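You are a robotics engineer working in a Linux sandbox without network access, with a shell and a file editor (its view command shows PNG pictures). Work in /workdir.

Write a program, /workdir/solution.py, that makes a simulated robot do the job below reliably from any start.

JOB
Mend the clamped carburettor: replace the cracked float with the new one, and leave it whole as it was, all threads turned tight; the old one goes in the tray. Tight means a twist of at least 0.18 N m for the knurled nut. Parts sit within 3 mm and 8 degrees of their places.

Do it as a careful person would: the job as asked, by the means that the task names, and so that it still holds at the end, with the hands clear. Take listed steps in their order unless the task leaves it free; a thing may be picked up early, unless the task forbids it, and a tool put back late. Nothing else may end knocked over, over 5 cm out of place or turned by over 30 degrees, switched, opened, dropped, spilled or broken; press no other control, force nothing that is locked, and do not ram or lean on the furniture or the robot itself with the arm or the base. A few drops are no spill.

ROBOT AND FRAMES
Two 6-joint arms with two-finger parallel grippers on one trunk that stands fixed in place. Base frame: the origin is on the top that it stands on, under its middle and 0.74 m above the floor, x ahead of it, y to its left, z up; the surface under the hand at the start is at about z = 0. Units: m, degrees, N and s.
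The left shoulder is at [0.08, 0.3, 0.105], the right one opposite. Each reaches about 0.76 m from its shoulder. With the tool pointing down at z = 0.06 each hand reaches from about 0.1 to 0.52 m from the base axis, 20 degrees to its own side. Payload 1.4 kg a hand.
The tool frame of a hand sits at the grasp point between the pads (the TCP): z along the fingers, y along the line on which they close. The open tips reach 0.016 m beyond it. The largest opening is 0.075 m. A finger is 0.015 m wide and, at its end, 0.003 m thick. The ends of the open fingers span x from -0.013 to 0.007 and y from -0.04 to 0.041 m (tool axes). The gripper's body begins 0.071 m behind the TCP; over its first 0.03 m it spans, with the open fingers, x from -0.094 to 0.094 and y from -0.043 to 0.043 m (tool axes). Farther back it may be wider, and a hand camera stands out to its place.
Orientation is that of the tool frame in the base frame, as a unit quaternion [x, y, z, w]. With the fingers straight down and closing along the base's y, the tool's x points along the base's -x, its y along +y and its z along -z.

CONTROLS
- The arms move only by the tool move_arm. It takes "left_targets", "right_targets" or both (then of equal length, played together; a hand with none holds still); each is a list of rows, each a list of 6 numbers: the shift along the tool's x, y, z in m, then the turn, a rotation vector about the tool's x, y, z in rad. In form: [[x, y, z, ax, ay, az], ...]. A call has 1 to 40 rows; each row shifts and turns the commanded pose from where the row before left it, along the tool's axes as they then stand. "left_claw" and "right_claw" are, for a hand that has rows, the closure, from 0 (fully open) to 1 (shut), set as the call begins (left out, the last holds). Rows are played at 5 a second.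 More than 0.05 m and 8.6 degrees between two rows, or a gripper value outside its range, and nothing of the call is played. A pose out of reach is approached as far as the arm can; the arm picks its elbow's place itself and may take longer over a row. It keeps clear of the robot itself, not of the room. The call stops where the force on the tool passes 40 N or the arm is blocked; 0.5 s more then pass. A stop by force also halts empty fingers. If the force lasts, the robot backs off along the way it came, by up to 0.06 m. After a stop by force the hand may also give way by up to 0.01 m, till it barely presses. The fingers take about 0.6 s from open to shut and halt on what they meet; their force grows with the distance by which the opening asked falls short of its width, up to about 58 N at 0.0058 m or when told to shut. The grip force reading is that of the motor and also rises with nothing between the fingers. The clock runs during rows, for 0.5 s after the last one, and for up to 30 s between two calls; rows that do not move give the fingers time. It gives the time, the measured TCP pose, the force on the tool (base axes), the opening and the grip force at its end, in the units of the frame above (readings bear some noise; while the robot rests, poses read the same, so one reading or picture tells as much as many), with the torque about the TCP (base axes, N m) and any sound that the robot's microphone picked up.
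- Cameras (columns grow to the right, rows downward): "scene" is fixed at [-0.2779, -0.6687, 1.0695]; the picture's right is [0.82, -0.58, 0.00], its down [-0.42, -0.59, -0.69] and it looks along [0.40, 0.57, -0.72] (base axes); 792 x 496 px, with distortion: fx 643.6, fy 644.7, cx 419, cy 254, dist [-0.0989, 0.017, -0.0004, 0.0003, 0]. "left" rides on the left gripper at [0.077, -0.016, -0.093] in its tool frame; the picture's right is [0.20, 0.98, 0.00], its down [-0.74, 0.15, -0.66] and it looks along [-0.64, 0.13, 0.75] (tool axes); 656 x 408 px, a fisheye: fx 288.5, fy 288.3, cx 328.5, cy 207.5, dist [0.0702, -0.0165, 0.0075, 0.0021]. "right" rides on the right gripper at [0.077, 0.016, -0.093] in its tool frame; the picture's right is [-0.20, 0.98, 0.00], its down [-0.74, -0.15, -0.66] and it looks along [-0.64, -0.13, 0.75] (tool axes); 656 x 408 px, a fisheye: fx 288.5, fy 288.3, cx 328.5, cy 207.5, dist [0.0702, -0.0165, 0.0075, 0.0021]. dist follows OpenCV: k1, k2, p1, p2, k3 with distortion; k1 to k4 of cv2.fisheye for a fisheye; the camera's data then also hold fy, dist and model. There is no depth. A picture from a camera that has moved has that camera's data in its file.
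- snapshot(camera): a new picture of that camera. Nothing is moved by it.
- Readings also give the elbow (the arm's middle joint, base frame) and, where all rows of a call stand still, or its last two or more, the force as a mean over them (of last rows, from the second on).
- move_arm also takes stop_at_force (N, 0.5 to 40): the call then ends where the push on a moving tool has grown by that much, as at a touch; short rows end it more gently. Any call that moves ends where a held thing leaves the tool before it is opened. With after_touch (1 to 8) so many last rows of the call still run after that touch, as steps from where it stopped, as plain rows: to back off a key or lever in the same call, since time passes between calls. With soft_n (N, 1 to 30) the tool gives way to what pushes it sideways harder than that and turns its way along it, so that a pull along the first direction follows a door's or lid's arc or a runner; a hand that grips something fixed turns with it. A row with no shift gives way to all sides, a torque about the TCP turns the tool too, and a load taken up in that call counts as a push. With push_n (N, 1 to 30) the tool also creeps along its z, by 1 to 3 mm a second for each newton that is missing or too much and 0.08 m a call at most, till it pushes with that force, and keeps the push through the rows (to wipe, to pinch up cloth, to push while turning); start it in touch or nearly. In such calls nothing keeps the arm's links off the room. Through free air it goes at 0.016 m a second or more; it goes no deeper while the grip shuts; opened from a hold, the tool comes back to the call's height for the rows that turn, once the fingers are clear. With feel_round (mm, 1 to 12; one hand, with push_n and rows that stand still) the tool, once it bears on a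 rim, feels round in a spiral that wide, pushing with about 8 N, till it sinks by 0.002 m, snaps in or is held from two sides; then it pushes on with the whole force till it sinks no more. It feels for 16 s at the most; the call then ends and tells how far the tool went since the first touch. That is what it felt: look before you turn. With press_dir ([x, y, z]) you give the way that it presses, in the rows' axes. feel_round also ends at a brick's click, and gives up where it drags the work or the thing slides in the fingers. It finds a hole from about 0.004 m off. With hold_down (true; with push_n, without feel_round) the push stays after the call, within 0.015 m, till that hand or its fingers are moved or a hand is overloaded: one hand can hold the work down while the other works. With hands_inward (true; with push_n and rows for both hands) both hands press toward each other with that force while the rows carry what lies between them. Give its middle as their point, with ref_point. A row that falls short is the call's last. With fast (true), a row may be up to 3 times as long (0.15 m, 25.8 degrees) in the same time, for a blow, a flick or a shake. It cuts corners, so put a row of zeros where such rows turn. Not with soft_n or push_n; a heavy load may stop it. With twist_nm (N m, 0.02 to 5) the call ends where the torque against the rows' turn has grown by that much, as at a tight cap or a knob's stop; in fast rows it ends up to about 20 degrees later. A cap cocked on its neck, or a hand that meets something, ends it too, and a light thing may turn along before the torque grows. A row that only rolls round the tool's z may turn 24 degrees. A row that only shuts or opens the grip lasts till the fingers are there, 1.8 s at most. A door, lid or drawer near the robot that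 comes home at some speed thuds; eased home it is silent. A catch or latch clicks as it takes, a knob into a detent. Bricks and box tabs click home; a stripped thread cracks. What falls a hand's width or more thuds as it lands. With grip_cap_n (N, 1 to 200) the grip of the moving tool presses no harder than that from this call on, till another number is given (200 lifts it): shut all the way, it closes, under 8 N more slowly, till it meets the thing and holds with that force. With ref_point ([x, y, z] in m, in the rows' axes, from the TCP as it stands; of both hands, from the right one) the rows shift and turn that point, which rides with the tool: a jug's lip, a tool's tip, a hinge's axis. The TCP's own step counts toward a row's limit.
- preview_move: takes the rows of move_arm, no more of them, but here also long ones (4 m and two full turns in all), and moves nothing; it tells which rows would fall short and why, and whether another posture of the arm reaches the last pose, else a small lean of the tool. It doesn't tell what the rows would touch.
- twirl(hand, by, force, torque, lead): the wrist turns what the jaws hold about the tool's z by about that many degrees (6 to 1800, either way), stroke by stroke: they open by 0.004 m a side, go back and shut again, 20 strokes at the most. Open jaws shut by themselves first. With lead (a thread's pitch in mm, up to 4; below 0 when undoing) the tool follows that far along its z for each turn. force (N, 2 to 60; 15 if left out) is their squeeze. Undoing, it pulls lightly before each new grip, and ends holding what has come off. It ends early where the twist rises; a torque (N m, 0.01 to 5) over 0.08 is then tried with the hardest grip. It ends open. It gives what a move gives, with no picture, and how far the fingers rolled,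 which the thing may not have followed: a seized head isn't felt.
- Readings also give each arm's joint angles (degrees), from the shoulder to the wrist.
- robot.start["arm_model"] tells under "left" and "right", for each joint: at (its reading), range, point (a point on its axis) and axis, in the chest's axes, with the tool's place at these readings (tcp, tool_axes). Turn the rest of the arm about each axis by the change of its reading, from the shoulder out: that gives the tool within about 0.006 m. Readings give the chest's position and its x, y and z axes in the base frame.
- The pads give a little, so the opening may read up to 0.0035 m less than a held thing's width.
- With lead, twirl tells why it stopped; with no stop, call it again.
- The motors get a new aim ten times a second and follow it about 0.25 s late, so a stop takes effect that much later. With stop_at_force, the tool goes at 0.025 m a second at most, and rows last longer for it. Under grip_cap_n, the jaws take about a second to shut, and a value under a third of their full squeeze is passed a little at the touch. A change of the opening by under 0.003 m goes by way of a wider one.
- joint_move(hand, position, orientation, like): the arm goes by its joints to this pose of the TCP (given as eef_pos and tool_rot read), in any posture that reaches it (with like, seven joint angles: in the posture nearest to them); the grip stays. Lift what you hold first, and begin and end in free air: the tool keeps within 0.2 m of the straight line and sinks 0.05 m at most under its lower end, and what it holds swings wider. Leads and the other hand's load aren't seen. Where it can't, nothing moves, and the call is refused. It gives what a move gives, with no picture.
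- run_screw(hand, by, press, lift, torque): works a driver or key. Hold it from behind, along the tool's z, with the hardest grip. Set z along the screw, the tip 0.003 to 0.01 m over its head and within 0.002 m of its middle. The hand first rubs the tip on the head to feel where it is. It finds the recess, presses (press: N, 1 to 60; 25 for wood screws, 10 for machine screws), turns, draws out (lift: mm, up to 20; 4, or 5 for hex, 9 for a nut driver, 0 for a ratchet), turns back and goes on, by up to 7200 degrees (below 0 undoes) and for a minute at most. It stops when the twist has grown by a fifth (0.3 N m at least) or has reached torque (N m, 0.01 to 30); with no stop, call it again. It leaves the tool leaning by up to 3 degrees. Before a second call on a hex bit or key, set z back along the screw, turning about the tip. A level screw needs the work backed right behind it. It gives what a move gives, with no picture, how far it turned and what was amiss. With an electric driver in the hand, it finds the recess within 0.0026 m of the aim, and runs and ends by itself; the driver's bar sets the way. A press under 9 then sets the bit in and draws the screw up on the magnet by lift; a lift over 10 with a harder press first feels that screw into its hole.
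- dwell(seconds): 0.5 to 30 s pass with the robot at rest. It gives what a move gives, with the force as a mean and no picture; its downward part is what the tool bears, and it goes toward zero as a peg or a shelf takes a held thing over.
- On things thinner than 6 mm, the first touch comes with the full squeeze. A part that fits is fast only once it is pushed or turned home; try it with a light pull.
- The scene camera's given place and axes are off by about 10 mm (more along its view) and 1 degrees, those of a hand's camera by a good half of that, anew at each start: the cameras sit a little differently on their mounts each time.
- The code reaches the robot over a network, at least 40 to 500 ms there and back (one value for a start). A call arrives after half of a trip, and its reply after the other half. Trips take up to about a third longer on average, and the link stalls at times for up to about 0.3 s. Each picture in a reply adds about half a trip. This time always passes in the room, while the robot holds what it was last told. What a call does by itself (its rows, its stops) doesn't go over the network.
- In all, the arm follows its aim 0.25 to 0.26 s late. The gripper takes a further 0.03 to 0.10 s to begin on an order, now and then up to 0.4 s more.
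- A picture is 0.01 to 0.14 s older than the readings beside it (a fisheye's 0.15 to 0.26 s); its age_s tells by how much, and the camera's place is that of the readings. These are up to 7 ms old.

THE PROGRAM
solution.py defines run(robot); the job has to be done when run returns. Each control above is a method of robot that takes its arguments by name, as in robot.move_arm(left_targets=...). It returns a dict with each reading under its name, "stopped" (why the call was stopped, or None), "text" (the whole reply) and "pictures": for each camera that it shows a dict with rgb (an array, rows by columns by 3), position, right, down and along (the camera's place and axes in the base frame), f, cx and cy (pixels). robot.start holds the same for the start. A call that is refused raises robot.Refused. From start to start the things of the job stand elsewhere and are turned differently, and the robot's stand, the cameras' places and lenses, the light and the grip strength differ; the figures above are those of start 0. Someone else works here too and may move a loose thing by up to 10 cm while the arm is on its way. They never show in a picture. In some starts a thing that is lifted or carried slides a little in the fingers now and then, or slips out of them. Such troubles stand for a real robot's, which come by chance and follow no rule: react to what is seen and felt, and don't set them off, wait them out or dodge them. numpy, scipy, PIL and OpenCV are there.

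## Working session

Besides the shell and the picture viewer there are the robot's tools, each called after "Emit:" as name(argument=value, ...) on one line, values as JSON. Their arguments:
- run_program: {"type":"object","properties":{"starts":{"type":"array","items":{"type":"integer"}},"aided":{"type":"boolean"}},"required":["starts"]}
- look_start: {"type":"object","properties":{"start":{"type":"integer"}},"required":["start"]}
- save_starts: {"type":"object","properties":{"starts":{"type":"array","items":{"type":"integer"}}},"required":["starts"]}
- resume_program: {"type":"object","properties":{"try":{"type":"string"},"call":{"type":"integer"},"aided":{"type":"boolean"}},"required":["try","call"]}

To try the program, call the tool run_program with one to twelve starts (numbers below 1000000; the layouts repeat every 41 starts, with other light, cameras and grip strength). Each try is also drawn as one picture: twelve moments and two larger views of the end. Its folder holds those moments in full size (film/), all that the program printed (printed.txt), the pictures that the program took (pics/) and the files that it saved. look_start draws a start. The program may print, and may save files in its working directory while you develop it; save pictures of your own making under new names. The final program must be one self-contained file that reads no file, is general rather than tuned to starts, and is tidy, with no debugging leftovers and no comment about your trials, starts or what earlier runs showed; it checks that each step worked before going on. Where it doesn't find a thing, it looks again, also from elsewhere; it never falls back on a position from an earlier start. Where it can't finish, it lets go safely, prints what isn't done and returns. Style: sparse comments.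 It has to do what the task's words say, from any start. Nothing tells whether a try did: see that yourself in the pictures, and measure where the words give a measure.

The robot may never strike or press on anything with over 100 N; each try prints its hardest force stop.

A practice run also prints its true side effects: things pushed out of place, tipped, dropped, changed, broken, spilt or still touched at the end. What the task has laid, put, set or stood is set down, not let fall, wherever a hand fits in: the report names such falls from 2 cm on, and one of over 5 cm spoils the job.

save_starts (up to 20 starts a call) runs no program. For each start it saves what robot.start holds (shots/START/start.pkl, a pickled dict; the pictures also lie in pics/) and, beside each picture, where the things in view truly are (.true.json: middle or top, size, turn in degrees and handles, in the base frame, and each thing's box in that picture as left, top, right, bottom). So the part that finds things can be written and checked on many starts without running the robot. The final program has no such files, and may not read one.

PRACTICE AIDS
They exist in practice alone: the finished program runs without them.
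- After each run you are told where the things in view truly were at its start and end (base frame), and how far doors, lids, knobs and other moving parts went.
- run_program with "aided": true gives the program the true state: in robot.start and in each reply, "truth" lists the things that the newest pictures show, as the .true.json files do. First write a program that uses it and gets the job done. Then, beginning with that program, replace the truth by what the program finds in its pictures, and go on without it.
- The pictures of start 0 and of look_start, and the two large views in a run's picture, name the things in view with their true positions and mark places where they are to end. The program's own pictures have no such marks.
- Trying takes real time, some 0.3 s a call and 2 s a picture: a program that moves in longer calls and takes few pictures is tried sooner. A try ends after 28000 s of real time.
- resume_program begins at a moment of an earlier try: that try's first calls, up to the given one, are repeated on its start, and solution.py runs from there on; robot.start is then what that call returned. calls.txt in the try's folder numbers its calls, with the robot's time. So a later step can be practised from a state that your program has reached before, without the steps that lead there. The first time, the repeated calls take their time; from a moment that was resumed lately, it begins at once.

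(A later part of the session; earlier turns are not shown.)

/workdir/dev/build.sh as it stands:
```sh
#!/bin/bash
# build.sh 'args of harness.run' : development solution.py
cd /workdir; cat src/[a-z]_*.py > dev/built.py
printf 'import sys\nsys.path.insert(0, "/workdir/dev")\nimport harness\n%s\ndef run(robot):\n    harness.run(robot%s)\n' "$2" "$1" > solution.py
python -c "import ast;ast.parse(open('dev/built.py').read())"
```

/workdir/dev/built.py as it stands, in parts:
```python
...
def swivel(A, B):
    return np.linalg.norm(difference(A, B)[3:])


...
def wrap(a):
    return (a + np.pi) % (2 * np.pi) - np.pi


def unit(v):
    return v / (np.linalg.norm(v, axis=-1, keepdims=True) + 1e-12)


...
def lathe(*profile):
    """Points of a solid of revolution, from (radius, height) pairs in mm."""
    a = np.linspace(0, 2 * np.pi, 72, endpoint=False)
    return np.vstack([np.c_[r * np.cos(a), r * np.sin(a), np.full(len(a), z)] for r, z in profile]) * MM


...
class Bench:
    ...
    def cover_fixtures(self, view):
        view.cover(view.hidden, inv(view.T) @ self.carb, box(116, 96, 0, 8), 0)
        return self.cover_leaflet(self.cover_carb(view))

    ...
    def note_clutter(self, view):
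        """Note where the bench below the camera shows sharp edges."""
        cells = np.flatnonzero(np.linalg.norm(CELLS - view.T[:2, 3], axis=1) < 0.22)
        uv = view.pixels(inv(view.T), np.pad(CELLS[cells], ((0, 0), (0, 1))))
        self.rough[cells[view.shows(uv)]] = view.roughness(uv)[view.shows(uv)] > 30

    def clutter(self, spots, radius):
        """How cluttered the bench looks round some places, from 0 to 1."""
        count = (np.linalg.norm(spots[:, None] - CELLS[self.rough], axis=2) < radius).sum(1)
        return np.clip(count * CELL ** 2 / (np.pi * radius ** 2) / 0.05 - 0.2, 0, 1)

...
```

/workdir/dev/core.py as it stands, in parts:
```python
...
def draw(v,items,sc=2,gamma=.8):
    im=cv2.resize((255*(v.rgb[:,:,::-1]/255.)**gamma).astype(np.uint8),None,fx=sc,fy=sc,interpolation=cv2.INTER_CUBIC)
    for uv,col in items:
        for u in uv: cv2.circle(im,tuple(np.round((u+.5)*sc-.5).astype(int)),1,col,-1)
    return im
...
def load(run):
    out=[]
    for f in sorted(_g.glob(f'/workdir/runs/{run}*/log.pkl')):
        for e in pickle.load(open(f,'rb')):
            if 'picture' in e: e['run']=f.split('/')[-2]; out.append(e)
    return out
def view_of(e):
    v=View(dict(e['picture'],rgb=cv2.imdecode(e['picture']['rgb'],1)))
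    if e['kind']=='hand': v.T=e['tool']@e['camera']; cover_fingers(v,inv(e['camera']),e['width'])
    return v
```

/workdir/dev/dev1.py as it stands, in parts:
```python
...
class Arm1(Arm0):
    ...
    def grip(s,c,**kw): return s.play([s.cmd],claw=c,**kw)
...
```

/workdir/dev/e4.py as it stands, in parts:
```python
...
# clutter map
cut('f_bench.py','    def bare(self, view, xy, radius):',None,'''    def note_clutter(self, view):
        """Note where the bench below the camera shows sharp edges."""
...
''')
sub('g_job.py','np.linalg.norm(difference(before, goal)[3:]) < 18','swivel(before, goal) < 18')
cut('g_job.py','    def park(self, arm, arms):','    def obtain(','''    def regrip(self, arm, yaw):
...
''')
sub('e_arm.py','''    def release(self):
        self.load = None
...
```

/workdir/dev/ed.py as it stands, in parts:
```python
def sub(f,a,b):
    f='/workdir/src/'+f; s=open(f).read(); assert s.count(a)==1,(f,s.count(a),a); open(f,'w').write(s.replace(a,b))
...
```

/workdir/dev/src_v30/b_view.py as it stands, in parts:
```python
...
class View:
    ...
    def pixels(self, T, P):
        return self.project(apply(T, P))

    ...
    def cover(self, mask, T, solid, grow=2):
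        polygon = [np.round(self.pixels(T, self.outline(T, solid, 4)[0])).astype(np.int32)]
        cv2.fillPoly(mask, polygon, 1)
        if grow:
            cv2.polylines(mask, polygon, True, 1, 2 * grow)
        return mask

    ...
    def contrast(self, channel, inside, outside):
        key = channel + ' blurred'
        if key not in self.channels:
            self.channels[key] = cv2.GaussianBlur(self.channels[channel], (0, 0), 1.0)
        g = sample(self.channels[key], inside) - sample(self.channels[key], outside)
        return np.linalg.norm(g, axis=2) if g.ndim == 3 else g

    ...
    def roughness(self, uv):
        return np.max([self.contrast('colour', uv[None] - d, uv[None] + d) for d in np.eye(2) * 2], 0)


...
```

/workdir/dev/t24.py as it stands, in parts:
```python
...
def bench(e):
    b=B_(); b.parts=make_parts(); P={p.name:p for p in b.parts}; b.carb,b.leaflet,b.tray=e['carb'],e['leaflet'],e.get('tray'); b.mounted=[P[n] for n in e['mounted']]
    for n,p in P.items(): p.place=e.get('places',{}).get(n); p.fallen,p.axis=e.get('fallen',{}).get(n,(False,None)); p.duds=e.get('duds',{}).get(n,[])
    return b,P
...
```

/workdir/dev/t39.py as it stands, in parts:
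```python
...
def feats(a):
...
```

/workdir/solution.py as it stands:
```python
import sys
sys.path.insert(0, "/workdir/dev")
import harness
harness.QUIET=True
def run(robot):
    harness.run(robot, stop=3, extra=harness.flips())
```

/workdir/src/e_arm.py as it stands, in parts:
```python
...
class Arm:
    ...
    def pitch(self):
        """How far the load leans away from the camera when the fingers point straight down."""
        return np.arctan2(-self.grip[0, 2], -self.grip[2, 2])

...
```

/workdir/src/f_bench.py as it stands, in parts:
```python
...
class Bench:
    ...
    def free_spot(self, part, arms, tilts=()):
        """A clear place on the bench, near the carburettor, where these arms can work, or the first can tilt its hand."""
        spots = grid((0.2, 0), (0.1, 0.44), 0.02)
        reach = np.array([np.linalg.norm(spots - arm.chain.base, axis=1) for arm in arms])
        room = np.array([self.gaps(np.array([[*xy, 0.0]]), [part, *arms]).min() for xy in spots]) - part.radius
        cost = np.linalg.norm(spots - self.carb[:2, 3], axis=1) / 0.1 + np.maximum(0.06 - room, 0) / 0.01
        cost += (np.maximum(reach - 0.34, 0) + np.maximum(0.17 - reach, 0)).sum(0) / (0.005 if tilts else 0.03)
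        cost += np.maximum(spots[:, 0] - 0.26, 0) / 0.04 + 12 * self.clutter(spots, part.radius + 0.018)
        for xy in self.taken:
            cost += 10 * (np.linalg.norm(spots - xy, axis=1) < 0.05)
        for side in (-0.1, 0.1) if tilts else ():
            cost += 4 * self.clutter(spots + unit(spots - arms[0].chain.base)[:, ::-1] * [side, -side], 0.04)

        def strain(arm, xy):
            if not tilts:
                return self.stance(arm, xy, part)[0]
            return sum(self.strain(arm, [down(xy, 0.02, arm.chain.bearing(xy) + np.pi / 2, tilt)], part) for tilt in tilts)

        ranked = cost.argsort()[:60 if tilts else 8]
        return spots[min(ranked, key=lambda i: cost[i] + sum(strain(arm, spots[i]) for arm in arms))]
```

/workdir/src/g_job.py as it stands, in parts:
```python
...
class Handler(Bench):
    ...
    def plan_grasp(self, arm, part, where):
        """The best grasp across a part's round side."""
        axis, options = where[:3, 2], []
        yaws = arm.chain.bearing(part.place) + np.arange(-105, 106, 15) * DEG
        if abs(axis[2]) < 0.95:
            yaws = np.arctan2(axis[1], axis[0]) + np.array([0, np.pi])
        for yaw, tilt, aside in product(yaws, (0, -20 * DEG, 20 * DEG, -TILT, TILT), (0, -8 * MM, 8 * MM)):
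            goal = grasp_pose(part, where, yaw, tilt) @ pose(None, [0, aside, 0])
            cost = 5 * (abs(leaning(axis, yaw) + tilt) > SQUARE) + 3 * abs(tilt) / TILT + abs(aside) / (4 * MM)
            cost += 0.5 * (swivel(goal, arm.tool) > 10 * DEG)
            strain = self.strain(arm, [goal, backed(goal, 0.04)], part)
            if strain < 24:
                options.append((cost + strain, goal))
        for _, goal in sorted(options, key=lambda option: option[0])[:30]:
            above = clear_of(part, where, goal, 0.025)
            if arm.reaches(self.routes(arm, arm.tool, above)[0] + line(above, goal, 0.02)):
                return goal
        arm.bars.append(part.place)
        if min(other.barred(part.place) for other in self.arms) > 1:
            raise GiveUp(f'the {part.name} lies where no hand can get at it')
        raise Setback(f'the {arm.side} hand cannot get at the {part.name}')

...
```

Emit:
run_program(starts=[77,78,65], aided=true)

```text
start 77: the program ran to its end; ended at 132 s after 54 calls; force stops 0; side effects: cf nut is still touched; picture: runs/031_start77/film.png
truly, at the start (base frame, m): clamped carburettor middle [0.21, 0.124, 0.053], turned -137.0 degrees; new float middle [0.228, -0.003, 0.011], turned -134.0 degrees; float cup middle [0.21, 0.124, 0.083], turned -137.0 degrees; knurled nut middle [0.21, 0.124, 0.107], turned -137.0 degrees; scrap top [0.213, -0.138, 0.004], turned -55.0 degrees; idle screw middle [0.483, -0.252, 0.079], turned to 180.0 degrees (shut 0.0, open 540.0); choke knob middle [0.448, -0.218, 0.054], slid to 0.0 (shut 0.0, open 0.013); throttle lever middle [0.47, -0.243, 0.047], turned to -0.0 degrees (shut 0.0, open 75.0); carburettor leaflet middle [0.414, 0.37, 0.133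], turned -88.0 degrees; stripped carburettor middle [0.493, -0.208, 0.046], turned -70.0 degrees; oily cotton waste middle [0.367, -0.134, 0.016]; jet needle middle [0.57, -0.289, 0.001], turned -44.0 degrees; big screwdriver middle [0.307, -0.361, 0.013], turned 33.0 degrees; fallen leaf middle [0.484, -0.452, 0.001], turned -120.0 degrees; float bowl middle [0.572, -0.396, 0.02], turned -48.0 degrees; bowl screw middle [0.51, -0.089, 0.003], turned 72.0 degrees
truly, at the end (base frame, m): clamped carburettor middle [0.21, 0.124, 0.053], turned -137.0 degrees; new float middle [0.228, -0.003, 0.011], turned -134.0 degrees; float cup middle [0.21, 0.124, 0.083], turned -137.0 degrees; knurled nut middle [0.117, -0.031, 0.133], turned 96.0 degrees; scrap top [0.213, -0.138, 0.004], turned -55.0 degrees; big screwdriver middle [0.307, -0.361, 0.013], turned 33.0 degrees; tray middle [0.213, -0.138, 0.012], turned -55.0 degrees; oily cotton waste middle [0.367, -0.134, 0.016]; choke knob middle [0.448, -0.218, 0.054], slid to 0.0 (shut 0.0, open 0.013); fallen leaf middle [0.484, -0.452, 0.001], turned -120.0 degrees; idle screw middle [0.483, -0.252, 0.079], turned to 180.0 degrees (shut 0.0, open 540.0); throttle lever middle [0.47, -0.243, 0.047], turned to -0.0 degrees (shut 0.0, open 75.0); pilot jet middle [0.495, -0.215, 0.083], turned -70.0 degrees; stripped carburettor middle [0.493, -0.208, 0.046], turned -70.0 degrees; float pin middle [0.553, -0.324, 0.001], turned -37.0 degrees; fallen leaf middle [0.552, -0.488, 0.001], turned -95.0 degrees
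truly, parts that move: idle screw turns from 0 (shut) to 540 (open) degrees: 180 at the start, 180 to 180 on the way, 180 at the end; choke knob slides from 0 (shut) to 13 (open) mm: 0 at the start, 0 to 0 on the way, 0 at the end; throttle lever turns from 0 (shut) to 75 (open) degrees: -0 at the start, -0 to -0 on the way, -0 at the end
[54] Traceback (most recent call last):
  File "/workdir/dev/harness.py", line 76, in run
    B.dbg('=====',B.STEPS[k][0],'real %.0f'%(time.time()-t0)); B.attempt(job,B.STEPS[k][1]); save(job,proxy,k+1)
                                                               ~~~~~~~~~^^^^^^^^^^^^^^^^^^^
  File "/workdir/dev/built.py", line 1767, in attempt
    return step(job)
  File "/workdir/dev/built.py", line 1661, in unscrew
    self.park(self.obtain(self.nut, [arm]), [arm])
    ~~~~~~~~~^^^^^^^^^^^^^^^^^^^^^^^^^^^^^^^^^^^^^
  File "/workdir/dev/built.py", line 1462, in park
    self.note_clutter(view)
    ~~~~~~~~~~~~~~~~~^^^^^^
  File "/workdir/dev/built.py", line 1247, in note_clutter
    self.rough[cells[view.shows(uv)]] = view.roughness(uv)[view.shows(uv)] > 30
                                        ~~~~~~~~~~~~~~~~~~^^^^^^^^^^^^^^^^
IndexError: boolean index did not match indexed array along axis 0; size of axis is 1 but size of corresponding boolean axis is 8002

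real 194.98393535614014 robot 130.9

start 78: the program ran to its end; ended at 165 s after 63 calls; force stops 0; side effects: cf nut is still touched; picture: runs/031_start78/film.png
truly, at the start (base frame, m): clamped carburettor middle [0.139, 0.115, 0.053], turned -108.0 degrees; new float middle [0.235, -0.011, 0.011], turned -28.0 degrees; float cup middle [0.139, 0.115, 0.083], turned -108.0 degrees; knurled nut middle [0.139, 0.115, 0.107], turned -108.0 degrees; scrap top [0.18, -0.136, 0.004], turned -89.0 degrees; idle screw middle [0.483, -0.252, 0.079], turned to 180.0 degrees (shut 0.0, open 540.0); choke knob middle [0.448, -0.218, 0.054], slid to 0.0 (shut 0.0, open 0.013); throttle lever middle [0.47, -0.243, 0.047], turned to -0.0 degrees (shut 0.0, open 75.0); pebble middle [0.212, 0.547, 0.002], turned -40.0 degrees; stripped carburettor middle [0.493, -0.208, 0.046], turned -70.0 degrees; sweet wrapper middle [0.233, 0.559, 0.0], its own corners [[0.211, 0.556, 0.0], [0.249, 0.545, 0.0], [0.255, 0.562, 0.0], [0.216, 0.574, 0.0]], 100% lying open; carburettor leaflet middle [0.373, 0.312, 0.133], turned -88.0 degrees; oily cotton waste middle [0.367, -0.134, 0.016]; float pin middle [0.553, -0.324, 0.001], turned -37.0 degrees; big screwdriver middle [0.307, -0.361, 0.013], turned 33.0 degrees; jet needle middle [0.57, -0.289, 0.001], turned -44.0 degrees
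truly, at the end (base frame, m): clamped carburettor middle [0.139, 0.114, 0.053], turned -108.0 degrees; new float middle [0.235, -0.011, 0.011], turned -28.0 degrees; float cup middle [0.139, 0.114, 0.083], turned -108.0 degrees; knurled nut middle [0.174, 0.437, 0.143], turned 43.0 degrees; scrap top [0.18, -0.136, 0.004], turned -89.0 degrees; big screwdriver middle [0.307, -0.361, 0.013], turned 33.0 degrees; pebble middle [0.212, 0.547, 0.002], turned -40.0 degrees; sweet wrapper middle [0.233, 0.559, 0.0], its own corners [[0.211, 0.556, 0.0], [0.249, 0.545, 0.0], [0.255, 0.562, 0.0], [0.216, 0.574, 0.0]], 100% lying open; carburettor leaflet middle [0.373, 0.312, 0.133], turned -88.0 degrees; tray middle [0.18, -0.136, 0.012], turned -89.0 degrees; choke knob middle [0.448, -0.218, 0.054], slid to 0.0 (shut 0.0, open 0.013); fallen leaf middle [0.484, -0.452, 0.001], turned -120.0 degrees; idle screw middle [0.483, -0.252, 0.079], turned to 180.0 degrees (shut 0.0, open 540.0); throttle lever middle [0.47, -0.243, 0.047], turned to -0.0 degrees (shut 0.0, open 75.0); oily cotton waste middle [0.367, -0.134, 0.016]; fallen leaf middle [0.02, 0.73, 0.002], turned 153.0 degrees
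truly, parts that move: idle screw turns from 0 (shut) to 540 (open) degrees: 180 at the start, 180 to 180 on the way, 180 at the end; choke knob slides from 0 (shut) to 13 (open) mm: 0 at the start, 0 to 0 on the way, 0 at the end; throttle lever turns from 0 (shut) to 75 (open) degrees: -0 at the start, -0 to -0 on the way, -0 at the end
[63] Traceback (most recent call last):
  File "/workdir/dev/harness.py", line 76, in run
    B.dbg('=====',B.STEPS[k][0],'real %.0f'%(time.time()-t0)); B.attempt(job,B.STEPS[k][1]); save(job,proxy,k+1)
                                                               ~~~~~~~~~^^^^^^^^^^^^^^^^^^^
  File "/workdir/dev/built.py", line 1767, in attempt
    return step(job)
  File "/workdir/dev/built.py", line 1661, in unscrew
    self.park(self.obtain(self.nut, [arm]), [arm])
    ~~~~~~~~~^^^^^^^^^^^^^^^^^^^^^^^^^^^^^^^^^^^^^
  File "/workdir/dev/built.py", line 1462, in park
    self.note_clutter(view)
    ~~~~~~~~~~~~~~~~~^^^^^^
  File "/workdir/dev/built.py", line 1247, in note_clutter
    self.rough[cells[view.shows(uv)]] = view.roughness(uv)[view.shows(uv)] > 30
                                        ~~~~~~~~~~~~~~~~~~^^^^^^^^^^^^^^^^
IndexError: boolean index did not match indexed array along axis 0; size of axis is 1 but size of corresponding boolean axis is 7282

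real 245.54064345359802 robot 164.7

start 65: the program ran to its end; ended at 168 s after 62 calls; force stops 0; side effects: cf nut is still touched; picture: runs/031_start65/film.png
truly, at the start (base frame, m): clamped carburettor middle [0.207, -0.067, 0.053], turned -34.0 degrees; new float middle [0.253, 0.1, 0.011], turned 75.0 degrees; float cup middle [0.207, -0.067, 0.083], turned -34.0 degrees; knurled nut middle [0.207, -0.067, 0.107], turned -34.0 degrees; scrap top [0.213, -0.241, 0.004], turned -75.0 degrees; oily cotton waste middle [0.367, -0.284, 0.016]; choke knob middle [0.448, -0.368, 0.054], slid to 0.0 (shut 0.0, open 0.013); stripped carburettor middle [0.493, -0.358, 0.046], turned -70.0 degrees; throttle lever middle [0.47, -0.393, 0.047], turned to -0.0 degrees (shut 0.0, open 75.0); bowl screw middle [0.51, -0.239, 0.003], turned 72.0 degrees; carburettor leaflet middle [0.428, 0.164, 0.133], turned -85.0 degrees; sweet wrapper middle [0.233, 0.409, 0.0], its own corners [[0.211, 0.406, 0.0], [0.249, 0.395, 0.0], [0.255, 0.412, 0.0], [0.216, 0.424, 0.0]], 100% lying open; pebble middle [0.212, 0.397, 0.002], turned -40.0 degrees; twin float middle [0.554, -0.251, 0.009], turned -67.0 degrees; bowl screw middle [0.56, -0.287, 0.003], turned 9.0 degrees; tray middle [0.213, -0.241, 0.012], turned -75.0 degrees
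truly, at the end (base frame, m): clamped carburettor middle [0.208, -0.067, 0.053], turned -34.0 degrees; new float middle [0.253, 0.1, 0.011], turned 75.0 degrees; float cup middle [0.207, -0.067, 0.083], turned -38.0 degrees; knurled nut middle [0.139, 0.067, 0.142], turned 68.0 degrees; scrap top [0.213, -0.241, 0.004], turned -75.0 degrees; pebble middle [0.212, 0.397, 0.002], turned -40.0 degrees; sweet wrapper middle [0.233, 0.409, 0.0], its own corners [[0.211, 0.406, 0.0], [0.249, 0.395, 0.0], [0.255, 0.412, 0.0], [0.216, 0.424, 0.0]], 100% lying open; fallen leaf middle [0.02, 0.58, 0.002], turned 153.0 degrees; carburettor leaflet middle [0.428, 0.164, 0.133], turned -85.0 degrees; tray middle [0.213, -0.241, 0.012], turned -75.0 degrees; oily cotton waste middle [0.367, -0.284, 0.016]
truly, parts that move: choke knob slides from 0 (shut) to 13 (open) mm: 0 at the start, 0 to 0 on the way, 0 at the end; throttle lever turns from 0 (shut) to 75 (open) degrees: -0 at the start, -0 to -0 on the way, -0 at the end; idle screw turns from 0 (shut) to 540 (open) degrees: 180 at the start, 180 to 180 on the way, 180 at the end
[62] Traceback (most recent call last):
  File "/workdir/dev/harness.py", line 76, in run
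    B.dbg('=====',B.STEPS[k][0],'real %.0f'%(time.time()-t0)); B.attempt(job,B.STEPS[k][1]); save(job,proxy,k+1)
                                                               ~~~~~~~~~^^^^^^^^^^^^^^^^^^^
  File "/workdir/dev/built.py", line 1767, in attempt
    return step(job)
  File "/workdir/dev/built.py", line 1661, in unscrew
    self.park(self.obtain(self.nut, [arm]), [arm])
    ~~~~~~~~~^^^^^^^^^^^^^^^^^^^^^^^^^^^^^^^^^^^^^
  File "/workdir/dev/built.py", line 1462, in park
    self.note_clutter(view)
    ~~~~~~~~~~~~~~~~~^^^^^^
  File "/workdir/dev/built.py", line 1247, in note_clutter
    self.rough[cells[view.shows(uv)]] = view.roughness(uv)[view.shows(uv)] > 30
                                        ~~~~~~~~~~~~~~~~~~^^^^^^^^^^^^^^^^
IndexError: boolean index did not match indexed array along axis 0; size of axis is 1 but size of corresponding boolean axis is 8248

real 244.8985402584076 robot 167.4
```

```bash
cd /workdir/dev; python - <<'E'
from ed import *
sub('b_view.py',"return np.max([self.contrast('colour', uv[None] - d, uv[None] + d) for d in np.eye(2) * 2], 0)","return self.contrast('colour', uv - 2 * np.eye(2)[:, None], uv + 2 * np.eye(2)[:, None]).max(0)")
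E
cat > t40.py <<'E'
from core import *
import core,sys,time
from t24 import bench
core.dbg=lambda *a:None
ims=[]
for run in sys.argv[1:]:
    L=[e for e in load(run) if e['kind']=='hand' and e['caller']=='park']
    for e in L[:2]:
        b,P=bench(e); b.rough=np.zeros(len(CELLS),bool); v=b.cover_fixtures(view_of(e)); v.cover(v.hidden,inv(e['camera'])@e['grip'],P[e['load']].solid,3); b.note_clutter(v)
        xy=e['tool'][:2,3]; print(run,e['n'],xy,b.rough.sum(),b.clutter(xy[None],P[e['load']].radius+.018))
        im=draw(v,[(v.pixels(inv(v.T),np.pad(CELLS[b.rough],((0,0),(0,1)))),(0,0,255)),(v.pixels(inv(v.T),lathe((44,0))+[*xy,0]),(0,255,0))],1); ims.append(cv2.resize(im,None,fx=.75,fy=.75))
while len(ims)%3: ims.append(ims[0]*0)
cv2.imwrite('/tmp/m.png',np.vstack([np.hstack(ims[i:i+3]) for i in range(0,len(ims),3)]))
E
python t40.py 027_start63 027_start64 027_start66 027_start67 027_start69 027_start73; tail -1 /tmp/t37.log | cut -c1-80
```

```text
027_start63 50 [ 0.3  -0.12] 236 [0.]
027_start63 62 [ 0.26 -0.38] 202 [0.]
027_start64 54 [0.22 0.3 ] 113 [0.]
027_start64 66 [0.2  0.42] 114 [0.]
027_start66 63 [ 0.25 -0.32] 149 [0.]
027_start66 75 [ 0.2  -0.42] 109 [0.]
027_start67 52 [0.16 0.44] 87 [0.]
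027_start67 65 [ 0.1 -0.1] 115 [0.]
027_start69 52 [ 0.16 -0.02] 161 [0.]
027_start69 64 [0.26 0.32] 184 [0.]
027_start73 51 [0.22 0.16] 123 [0.]
027_start73 63 [0.24 0.34] 129 [0.]
585 Counter({('cup', False, 90, False): 135, ('nut', False, 90, False): 89, ('cu
```

View /tmp/m.png

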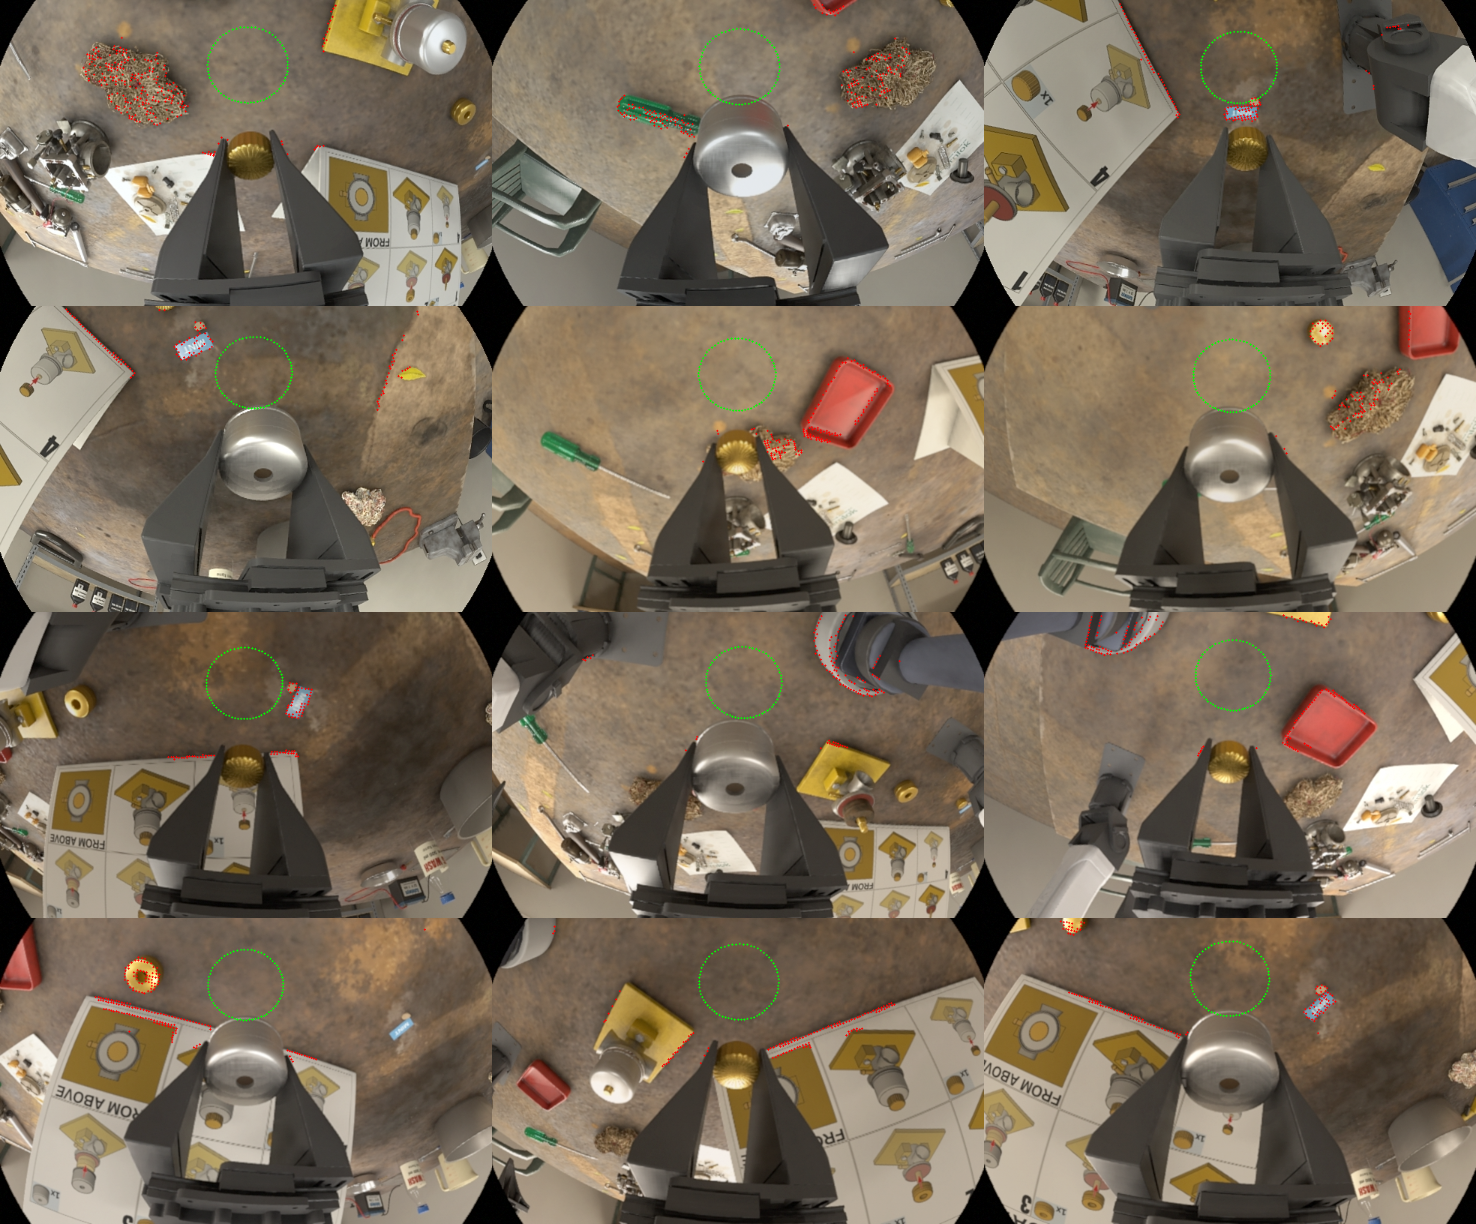

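```bash
cd /workdir/dev; ./build.sh ', stop=3, extra=harness.flips()' 'harness.QUIET=True'; tail -1 /tmp/t37.log | cut -c1-80
```

```text
585 Counter({('cup', False, 90, False): 135, ('nut', False, 90, False): 89, ('cu
```

Emit:
run_program(starts=[77,65], aided=true)

```text
start 77: the program ran to its end; ended at 613 s after 302 calls; force stops 0; side effects: none; picture: runs/032_start77/film.png
truly, at the start (base frame, m): clamped carburettor middle [0.21, 0.124, 0.053], turned -137.0 degrees; new float middle [0.228, -0.003, 0.011], turned -134.0 degrees; float cup middle [0.21, 0.124, 0.083], turned -137.0 degrees; knurled nut middle [0.21, 0.124, 0.107], turned -137.0 degrees; scrap top [0.213, -0.138, 0.004], turned -55.0 degrees; idle screw middle [0.483, -0.252, 0.079], turned to 180.0 degrees (shut 0.0, open 540.0); choke knob middle [0.448, -0.218, 0.054], slid to 0.0 (shut 0.0, open 0.013); throttle lever middle [0.47, -0.243, 0.047], turned to -0.0 degrees (shut 0.0, open 75.0); carburettor leaflet middle [0.414, 0.37, 0.133], turned -88.0 degrees; stripped carburettor middle [0.493, -0.208, 0.046], turned -70.0 degrees; oily cotton waste middle [0.367, -0.134, 0.016]; jet needle middle [0.57, -0.289, 0.001], turned -44.0 degrees; big screwdriver middle [0.307, -0.361, 0.013], turned 33.0 degrees; fallen leaf middle [0.484, -0.452, 0.001], turned -120.0 degrees; float bowl middle [0.572, -0.396, 0.02], turned -48.0 degrees; bowl screw middle [0.51, -0.089, 0.003], turned 72.0 degrees
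truly, at the end (base frame, m): clamped carburettor middle [0.21, 0.124, 0.053], turned -137.0 degrees; new float middle [0.228, -0.003, 0.011], turned -134.0 degrees; float cup middle [0.196, 0.42, 0.017], turned -1.0 degrees; knurled nut middle [0.141, -0.012, 0.008], turned 40.0 degrees; cracked float middle [0.21, 0.124, 0.077], turned -137.0 degrees; scrap top [0.213, -0.138, 0.004], turned -55.0 degrees; pebble middle [0.212, 0.547, 0.002], turned -40.0 degrees; sweet wrapper middle [0.233, 0.559, 0.0], its own corners [[0.211, 0.556, 0.0], [0.249, 0.545, 0.0], [0.255, 0.562, 0.0], [0.216, 0.574, 0.0]], 100% lying open; big screwdriver middle [0.314, -0.368, 0.013], turned 32.0 degrees; carburettor leaflet middle [0.414, 0.37, 0.133], turned -88.0 degrees; tray middle [0.213, -0.138, 0.012], turned -55.0 degrees; fallen leaf middle [0.484, -0.452, 0.001], turned -120.0 degrees; choke knob middle [0.448, -0.218, 0.054], slid to 0.0 (shut 0.0, open 0.013); idle screw middle [0.483, -0.252, 0.079], turned to 180.0 degrees (shut 0.0, open 540.0); throttle lever middle [0.47, -0.243, 0.047], turned to -0.0 degrees (shut 0.0, open 75.0); oily cotton waste middle [0.367, -0.134, 0.016]
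truly, parts that move: idle screw turns from 0 (shut) to 540 (open) degrees: 180 at the start, 180 to 180 on the way, 180 at the end; choke knob slides from 0 (shut) to 13 (open) mm: 0 at the start, 0 to 0 on the way, 0 at the end; throttle lever turns from 0 (shut) to 75 (open) degrees: -0 at the start, -0 to -0 on the way, -0 at the end
[302] FINISHED
real 695.8748712539673 robot 612.5

start 65: the program ran to its end; ended at 648 s after 299 calls; force stops 0; side effects: none; picture: runs/032_start65/film.png
truly, at the start (base frame, m): clamped carburettor middle [0.207, -0.067, 0.053], turned -34.0 degrees; new float middle [0.253, 0.1, 0.011], turned 75.0 degrees; float cup middle [0.207, -0.067, 0.083], turned -34.0 degrees; knurled nut middle [0.207, -0.067, 0.107], turned -34.0 degrees; scrap top [0.213, -0.241, 0.004], turned -75.0 degrees; oily cotton waste middle [0.367, -0.284, 0.016]; choke knob middle [0.448, -0.368, 0.054], slid to 0.0 (shut 0.0, open 0.013); stripped carburettor middle [0.493, -0.358, 0.046], turned -70.0 degrees; throttle lever middle [0.47, -0.393, 0.047], turned to -0.0 degrees (shut 0.0, open 75.0); bowl screw middle [0.51, -0.239, 0.003], turned 72.0 degrees; carburettor leaflet middle [0.428, 0.164, 0.133], turned -85.0 degrees; sweet wrapper middle [0.233, 0.409, 0.0], its own corners [[0.211, 0.406, 0.0], [0.249, 0.395, 0.0], [0.255, 0.412, 0.0], [0.216, 0.424, 0.0]], 100% lying open; pebble middle [0.212, 0.397, 0.002], turned -40.0 degrees; twin float middle [0.554, -0.251, 0.009], turned -67.0 degrees; bowl screw middle [0.56, -0.287, 0.003], turned 9.0 degrees; tray middle [0.213, -0.241, 0.012], turned -75.0 degrees
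truly, at the end (base frame, m): clamped carburettor middle [0.208, -0.067, 0.053], turned -34.0 degrees; new float middle [0.253, 0.1, 0.011], turned 75.0 degrees; float cup middle [0.187, -0.458, 0.017], turned -175.0 degrees; knurled nut middle [0.147, 0.073, 0.008], turned -173.0 degrees; cracked float middle [0.208, -0.067, 0.077], turned -34.0 degrees; scrap top [0.213, -0.241, 0.004], turned -75.0 degrees; sweet wrapper middle [0.233, 0.409, 0.0], its own corners [[0.211, 0.406, 0.0], [0.249, 0.395, 0.0], [0.255, 0.412, 0.0], [0.216, 0.424, 0.0]], 100% lying open; big screwdriver middle [0.307, -0.511, 0.013], turned 33.0 degrees; tray middle [0.213, -0.241, 0.012], turned -75.0 degrees; fallen leaf middle [0.02, 0.58, 0.002], turned 153.0 degrees; oily cotton waste middle [0.367, -0.284, 0.016]; choke knob middle [0.448, -0.368, 0.054], slid to 0.0 (shut 0.0, open 0.013); throttle lever middle [0.47, -0.393, 0.047], turned to -0.0 degrees (shut 0.0, open 75.0); idle screw middle [0.483, -0.402, 0.079], turned to 180.0 degrees (shut 0.0, open 540.0); pilot jet middle [0.495, -0.365, 0.083], turned -70.0 degrees; stripped carburettor middle [0.493, -0.358, 0.046], turned -70.0 degrees
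truly, parts that move: choke knob slides from 0 (shut) to 13 (open) mm: 0 at the start, 0 to 0 on the way, 0 at the end; throttle lever turns from 0 (shut) to 75 (open) degrees: -0 at the start, -0 to -0 on the way, -0 at the end; idle screw turns from 0 (shut) to 540 (open) degrees: 180 at the start, 180 to 180 on the way, 180 at the end
[299] FINISHED
real 705.4970049858093 robot 648.3
```

```bash
cd /workdir; for s in 77 65; do grep -E '####|regrip|>>>|park|REPLY|grasp|lower' runs/032_start$s/dbg.txt | awk '/FLIP/{f=1} f' | cut -c1-150 | grep -E '####|regrip|>>>|park|REPLY'; done; tail -1 /tmp/t37.log | cut -c1-80; ps aux | grep t37 | head -3
```

```text
[75 174] #### FLIP nut
[94 203] park nut [ 0.2  -0.38] pitch -179.795
[97 206] park nut [ 0.22 -0.36] pitch -179.568
[104 222] regrip nut -180.0 0.553 0.567 [0.66 3.36 1.35] [-1.08  0.89  3.25] [ 0.2 -0.6 -0.6]
[114 242] regrip nut -90.0 0.955 0.785 [-0.2   7.5  -2.73] [-0.81  0.58  3.83] [-0.5 -0.3  0.6]
[137 286] park nut [ 0.22 -0.36] pitch -179.987
[144 302] regrip nut -180.0 0.621 0.621 [1.15 3.88 0.91] [-1.06  0.28  6.1 ] [ 0.5 -0.1 -0.7]
[154 322] regrip nut -90.0 0.895 0.703 [-0.75  6.15 -2.01] [-1.19 -0.65  4.8 ] [ 0.1 -0.3 -0.6]
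[177 369] park nut [ 0.12 -0.02] pitch 0.02
[199 407] park nut [ 0.12 -0.02] pitch -0.083
[202 414] #### RESULT nut calls 75 202 secs 239 [1]
[202 414] #### FLIP cup
[216 437] park cup [0.22 0.34] pitch -178.075
[223 452] regrip cup -180.0 0.598 0.589 [-0.19  0.58 -1.8 ] [1.62 0.15 4.18] [-1.6 -0.5  0.5]
[233 472] regrip cup -90.0 0.561 0.497 [ 7.36 -2.83  2.89] [ 0.31 -0.34  3.6 ] [0.6 0.9 0. ]
[256 520] park cup [0.22 0.34] pitch -179.249
[263 536] regrip cup -180.0 0.755 0.623 [ 1.89 -3.93  2.93] [1.23 0.58 4.79] [ 0.4 -0.2  0.5]
[273 555] regrip cup -90.0 0.508 0.47 [-7.89  1.35  3.69] [-0.08 -0.35  3.58] [ 0.4  0.9 -1. ]
[299 605] park cup [0.2  0.42] pitch -2.769
[302 612] #### RESULT cup calls 202 302 secs 199 [1]
[302 612] >>> FINISHED
[79 203] #### FLIP nut
[98 231] park nut [0.18 0.18] pitch -178.216
[105 249] regrip nut -180.0 0.519 0.496 [0.2  1.9  1.16] [1.09 0.06 3.06] [ 0.  -0.4 -0.4]
[108 256] REPLY move_arm stopped in row 7 (left hand): the held thing left the tool; the commanded pose is now the measured one {} widths 0.0 0.066
[108 256] >>> Trying again: the nut slipped from the fingers.
[125 291] park nut [0.18 0.18] pitch -179.426
[132 308] regrip nut -180.0 0.627 0.631 [0.84 2.69 0.89] [ 0.41 -0.14  4.38] [-0.3  0.2 -0.9]
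[142 329] regrip nut -90.0 0.851 0.66 [ 2.97 10.54 -3.87] [-0.43  0.07  4.17] [ 0.   1.7 -0.1]
[148 344] REPLY move_arm None {'the left forearm leant on something, up to 11 N': ''} widths 0.025 0.066
[149 345] REPLY move_arm None {'the left forearm leant on something, up to 5 N': ''} widths 0.025 0.066
[164 374] REPLY move_arm stopped in row 8 (left hand): the held thing left the tool; the commanded pose is now the measured one {} widths 0.0 0.066
[164 374] >>> Trying again: the nut slipped from the fingers.
[181 406] park nut [0.12 0.08] pitch 0.422
[203 446] park nut [0.12 0.08] pitch 0.058
[206 454] #### RESULT nut calls 79 206 secs 251 [2]
[206 454] #### FLIP cup
[220 478] park cup [ 0.18 -0.44] pitch 179.985
[227 495] regrip cup 180.0 0.49 0.61 [-0.34  0.77 -6.2 ] [ 1.23 -1.29  5.58] [-0.6  1.1  0.2]
[237 516] regrip cup 90.0 0.587 0.586 [ -2.39 -10.55  -4.49] [1.25 0.24 4.81] [-0.1  0.4 -0.4]
[260 563] park cup [ 0.18 -0.44] pitch -178.256
[267 580] regrip cup -180.0 0.686 0.445 [-2.63  1.48 -4.44] [0.83 1.28 5.24] [ 0.1 -1.1 -0.2]
[277 602] regrip cup -90.0 0.249 0.029 [ 4.01 -3.42 -1.77] [0.9 1.9 5. ] [-0.6  0.2 -1. ]
[299 648] REPLY move_arm stopped in row 8 (right hand): the held thing left the tool; the commanded pose is now the measured one {} widths 0.041 0.01
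[299 648] #### RESULT cup calls 206 299 secs 195 FAIL the cup slipped from the fingers
[299 648] >>> FINISHED
2083.9921114444733
agent     7999  0.0  0.0   4320  2640 ?        S    20:54   0:00 grep t37
```

```bash
cd /workdir/dev; python - <<'E'
from ed import *
sub('f_bench.py','''        for side in (-0.1, 0.1) if tilts else ():
            cost += 4 * self.clutter(spots + unit(spots - arms[0].chain.base)[:, ::-1] * [side, -side], 0.04)''','''        for side in (-0.1, -0.04, 0.04, 0.1) if tilts else ():
            cost += 3 * self.clutter(spots + unit(spots - arms[0].chain.base)[:, ::-1] * [side, -side], 0.055)''')
sub('e_arm.py','''        return np.arctan2(-self.grip[0, 2], -self.grip[2, 2])''','''        return wrap(np.arctan2(-self.grip[0, 2], -self.grip[2, 2]) - 30 * DEG) + 30 * DEG''')
sub('g_job.py','''            cost += 0.5 * (swivel(goal, arm.tool) > 10 * DEG)
''','''            cost += 0.5 * (swivel(goal, arm.tool) > 10 * DEG)
''')
E
OMP_NUM_THREADS=1 python t39.py; cat > t41.py <<'E'
import pickle,numpy as np,collections
np.set_printoptions(precision=2,suppress=True,linewidth=170)
X=pickle.load(open('/tmp/feats.pkl','rb'))
def label(r):
    d=abs(r['got']-r['tilt']); d=min(d,abs(180-r['got']-r['tilt'])) if r['part']!='cup' else d
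    if r['err']>.04: return 'false'
    if r['err']<.028 and d<14: return 'ok'
    return 'pose'
def valid(r): return abs(r['floor'])<.03 and r['offleaf']>-.025 and r['other']>0
if __name__=='__main__':
  for part in ('nut','cup','new float'):
    G=collections.defaultdict(list)
    for pic in X:
        by=collections.defaultdict(list)
        for r in pic:
            if r['part']==part and valid(r): by[label(r)].append(r)
        for k,v in by.items():
            r=max(v,key=lambda r:r['merit']); G[k+('' if k!='ok' else ' lying' if 45<r['tilt']<135 else ' standing')+(' close' if r['close'] and k=='ok' else '')].append(r)
    for k,v in sorted(G.items()):
        if k=='false': v=sorted(v,key=lambda r:-r['merit'])[:len(v)//4+1]
        q=lambda f:np.nanpercentile([f(r) for r in v],[5,50,95])
        print(part,k,len(v)); print('   merit',q(lambda r:r['merit']),'sil',q(lambda r:r['sil']),'inner',q(lambda r:r['inner']),'ag0',q(lambda r:r['ag0']),'score',q(lambda r:r['score']),'seen',q(lambda r:r['seen']))
        print('   gold',q(lambda r:r['I'][2,0]),'out',q(lambda r:r['O'][2,0]),'scar',q(lambda r:r['I'][2,1]),'out',q(lambda r:r['O'][2,1]),'rough',q(lambda r:r['rough']),'floor',q(lambda r:r['floor']*1000))
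E
python t41.py 2>/dev/null
```

```text
19069
nut false 36
   merit [0.62 0.65 0.71] sil [0.59 0.76 0.85] inner [0.59 0.72 0.89] ag0 [0.51 0.59 0.77] score [0.35 0.43 0.74] seen [0.47 0.75 1.  ]
   gold [52.36 58.91 68.94] out [ 8.51 17.63 63.91] scar [-48.22 -34.99 -28.04] out [-27.03   0.     2.47] rough [ 2.65  6.39 36.49] floor [-21.08   3.17  16.09]
nut ok lying 25
   merit [0.6  0.73 0.8 ] sil [0.76 0.85 0.96] inner [0.72 0.89 0.99] ag0 [0.49 0.61 0.71] score [0.45 0.59 0.65] seen [0.98 1.   1.  ]
   gold [52.64 61.76 62.91] out [14.   16.26 20.58] scar [-36.25 -30.8  -25.62] out [-3.12  0.83  3.39] rough [19.73 23.68 28.95] floor [-19.33  -5.08   4.78]
nut ok lying close 16
   merit [0.57 0.68 0.75] sil [0.66 0.81 0.9 ] inner [0.56 0.95 1.  ] ag0 [0.46 0.56 0.65] score [0.42 0.53 0.63] seen [0.95 1.   1.  ]
   gold [55.94 62.34 68.14] out [13.68 16.52 24.18] scar [-34.86 -30.71 -20.85] out [-4.1  -0.21  2.66] rough [ 6.17 16.26 21.97] floor [-14.38  -1.97   5.06]
nut ok standing 41
   merit [0.64 0.85 0.9 ] sil [0.67 0.86 0.94] inner [0.89 1.   1.  ] ag0 [0.49 0.73 0.81] score [0.41 0.78 0.84] seen [0.88 1.   1.  ]
   gold [48.15 59.52 63.8 ] out [12.24 16.76 31.23] scar [-39.83 -32.35 -26.25] out [-4.62  0.    2.75] rough [18.12 27.34 41.74] floor [-1.79  2.34  7.74]
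nut ok standing close 38
   merit [0.68 0.79 0.89] sil [0.59 0.83 0.92] inner [0.72 0.93 1.  ] ag0 [0.52 0.64 0.82] score [0.56 0.7  0.84] seen [0.91 1.   1.  ]
   gold [58.22 62.35 66.35] out [12.17 16.73 35.55] scar [-36.55 -31.92 -22.67] out [-6.03  0.    2.58] rough [ 8.05 14.1  21.57] floor [-3.88  0.5   7.37]
nut pose 120
   merit [0.35 0.5  0.67] sil [0.37 0.58 0.76] inner [0.41 0.54 0.78] ag0 [0.33 0.48 0.78] score [0.47 0.67 0.84] seen [0.94 1.   1.01]
   gold [46.37 58.86 65.5 ] out [13.1  17.32 35.47] scar [-39.88 -30.46 -22.44] out [-5.91  0.    2.55] rough [ 6.79 18.21 34.56] floor [-20.29  -7.06  10.35]
cup false 62
   merit [0.48 0.53 0.63] sil [0.47 0.65 0.85] inner [0.43 0.57 0.67] ag0 [0.27 0.48 0.67] score [0.28 0.38 0.5 ] seen [0.41 0.82 1.  ]
   gold [ 0.    8.98 14.04] out [-3.99 10.86 30.81] scar [-4.61 -2.53  4.04] out [-10.91  -1.72   5.58] rough [ 1.32  4.69 11.15] floor [-17.41   2.53  21.38]
cup ok lying 47
   merit [0.47 0.72 0.78] sil [0.7  0.88 0.93] inner [0.57 0.66 0.78] ag0 [0.45 0.59 0.71] score [0.35 0.53 0.64] seen [0.63 1.   1.  ]
   gold [ 5.83  9.86 11.27] out [11.67 15.48 17.33] scar [-2.92 -1.41  0.53] out [-2.38  0.    1.65] rough [ 8.69 14.87 18.65] floor [-7.16 -2.08  1.26]
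cup ok lying close 4
   merit [0.48 0.65 0.8 ] sil [0.63 0.76 0.89] inner [0.57 0.59 0.64] ag0 [0.43 0.69 0.74] score [0.41 0.57 0.61] seen [0.93 1.   1.  ]
   gold [ 8.66 12.02 12.86] out [13.8  17.81 19.63] scar [-3.   -2.45 -1.58] out [-1.24  1.39  2.18] rough [ 7.07  8.3  13.66] floor [-6.68 -3.51  0.18]
cup ok standing 45
   merit [0.62 0.81 0.9 ] sil [0.46 0.8  0.96] inner [0.6  0.89 1.  ] ag0 [0.46 0.63 0.85] score [0.37 0.7  0.79] seen [0.76 1.   1.  ]
   gold [ 2.37 10.14 13.68] out [ 8.19 16.67 18.79] scar [-3.3 -1.8  0. ] out [0.   0.   3.43] rough [ 7.   13.57 18.62] floor [-14.65  -4.91   2.38]
cup ok standing close 7
   merit [0.72 0.78 0.84] sil [0.59 0.79 0.96] inner [0.49 0.77 0.99] ag0 [0.57 0.68 0.78] score [0.51 0.6  0.76] seen [0.97 1.   1.  ]
   gold [5.18 6.89 9.77] out [12.87 16.07 19.49] scar [-1.73 -1.26  0.  ] out [0.33 1.6  3.21] rough [ 5.82  8.5  11.81] floor [-7.06 -4.71 -0.49]
cup pose 105
   merit [0.34 0.49 0.69] sil [0.36 0.53 0.77] inner [0.3  0.5  0.76] ag0 [0.28 0.48 0.74] score [0.34 0.59 0.76] seen [0.65 1.   1.  ]
   gold [ 2.64 10.34 13.81] out [ 9.59 15.43 18.98] scar [-3.48 -1.44  0.  ] out [-2.65  0.    2.92] rough [ 4.73 12.8  17.26] floor [-19.12  -5.33  12.96]
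new float false 8
   merit [0.69 0.7  0.78] sil [0.77 0.84 0.98] inner [nan nan nan] ag0 [0.6  0.75 0.84] score [0.29 0.39 0.43] seen [0.36 0.56 0.83]
   gold [56.32 61.62 68.55] out [13.11 17.01 36.01] scar [-43.85 -37.8  -31.27] out [-15.42   1.64   2.36] rough [1.7  3.56 4.61] floor [ 8.64 14.32 21.96]
new float ok lying 2
   merit [0.69 0.73 0.77] sil [0.81 0.85 0.88] inner [nan nan nan] ag0 [0.57 0.62 0.67] score [0.4  0.44 0.47] seen [1. 1. 1.]
   gold [63.84 63.92 64.01] out [19.83 20.23 20.64] scar [-26.26 -24.51 -22.76] out [-0.98 -0.52 -0.05] rough [16.1  17.29 18.49] floor [-13.28 -10.95  -8.63]
new float ok lying close 2
   merit [0.71 0.75 0.8 ] sil [0.87 0.89 0.92] inner [0.85 0.85 0.85] ag0 [0.66 0.67 0.68] score [0.39 0.45 0.5 ] seen [1. 1. 1.]
   gold [62.48 62.78 63.09] out [20.09 20.89 21.69] scar [-24.23 -23.58 -22.93] out [-0.82 -0.43 -0.04] rough [10.61 12.51 14.4 ] floor [0.59 4.21 7.83]
new float ok standing 27
   merit [0.71 0.79 0.84] sil [0.64 0.8  0.92] inner [0.33 0.75 1.  ] ag0 [0.64 0.73 0.86] score [0.64 0.74 0.83] seen [0.82 1.   1.  ]
   gold [57.32 60.34 62.46] out [11.04 14.81 17.18] scar [-36.11 -31.39 -24.61] out [0.97 2.61 3.59] rough [12.17 23.08 30.96] floor [-11.58  -1.12   3.  ]
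new float ok standing close 16
   merit [0.67 0.78 0.83] sil [0.65 0.86 0.93] inner [0.46 0.82 0.98] ag0 [0.58 0.66 0.74] score [0.5  0.69 0.76] seen [0.97 1.   1.  ]
   gold [59.96 61.87 63.34] out [11.33 15.65 22.72] scar [-31.93 -28.65 -24.47] out [-0.93  1.26  2.98] rough [ 7.08 10.86 15.95] floor [-6.4   0.92  4.32]
new float pose 48
   merit [0.3  0.49 0.8 ] sil [0.34 0.55 0.87] inner [0.18 0.46 0.83] ag0 [0.28 0.57 0.84] score [0.47 0.7  0.82] seen [0.86 1.   1.01]
   gold [57.09 61.45 63.03] out [14.12 16.81 23.31] scar [-35.41 -29.93 -21.68] out [-2.32  0.42  2.9 ] rough [ 9.01 16.57 30.5 ] floor [-23.23 -10.67   5.92]
```

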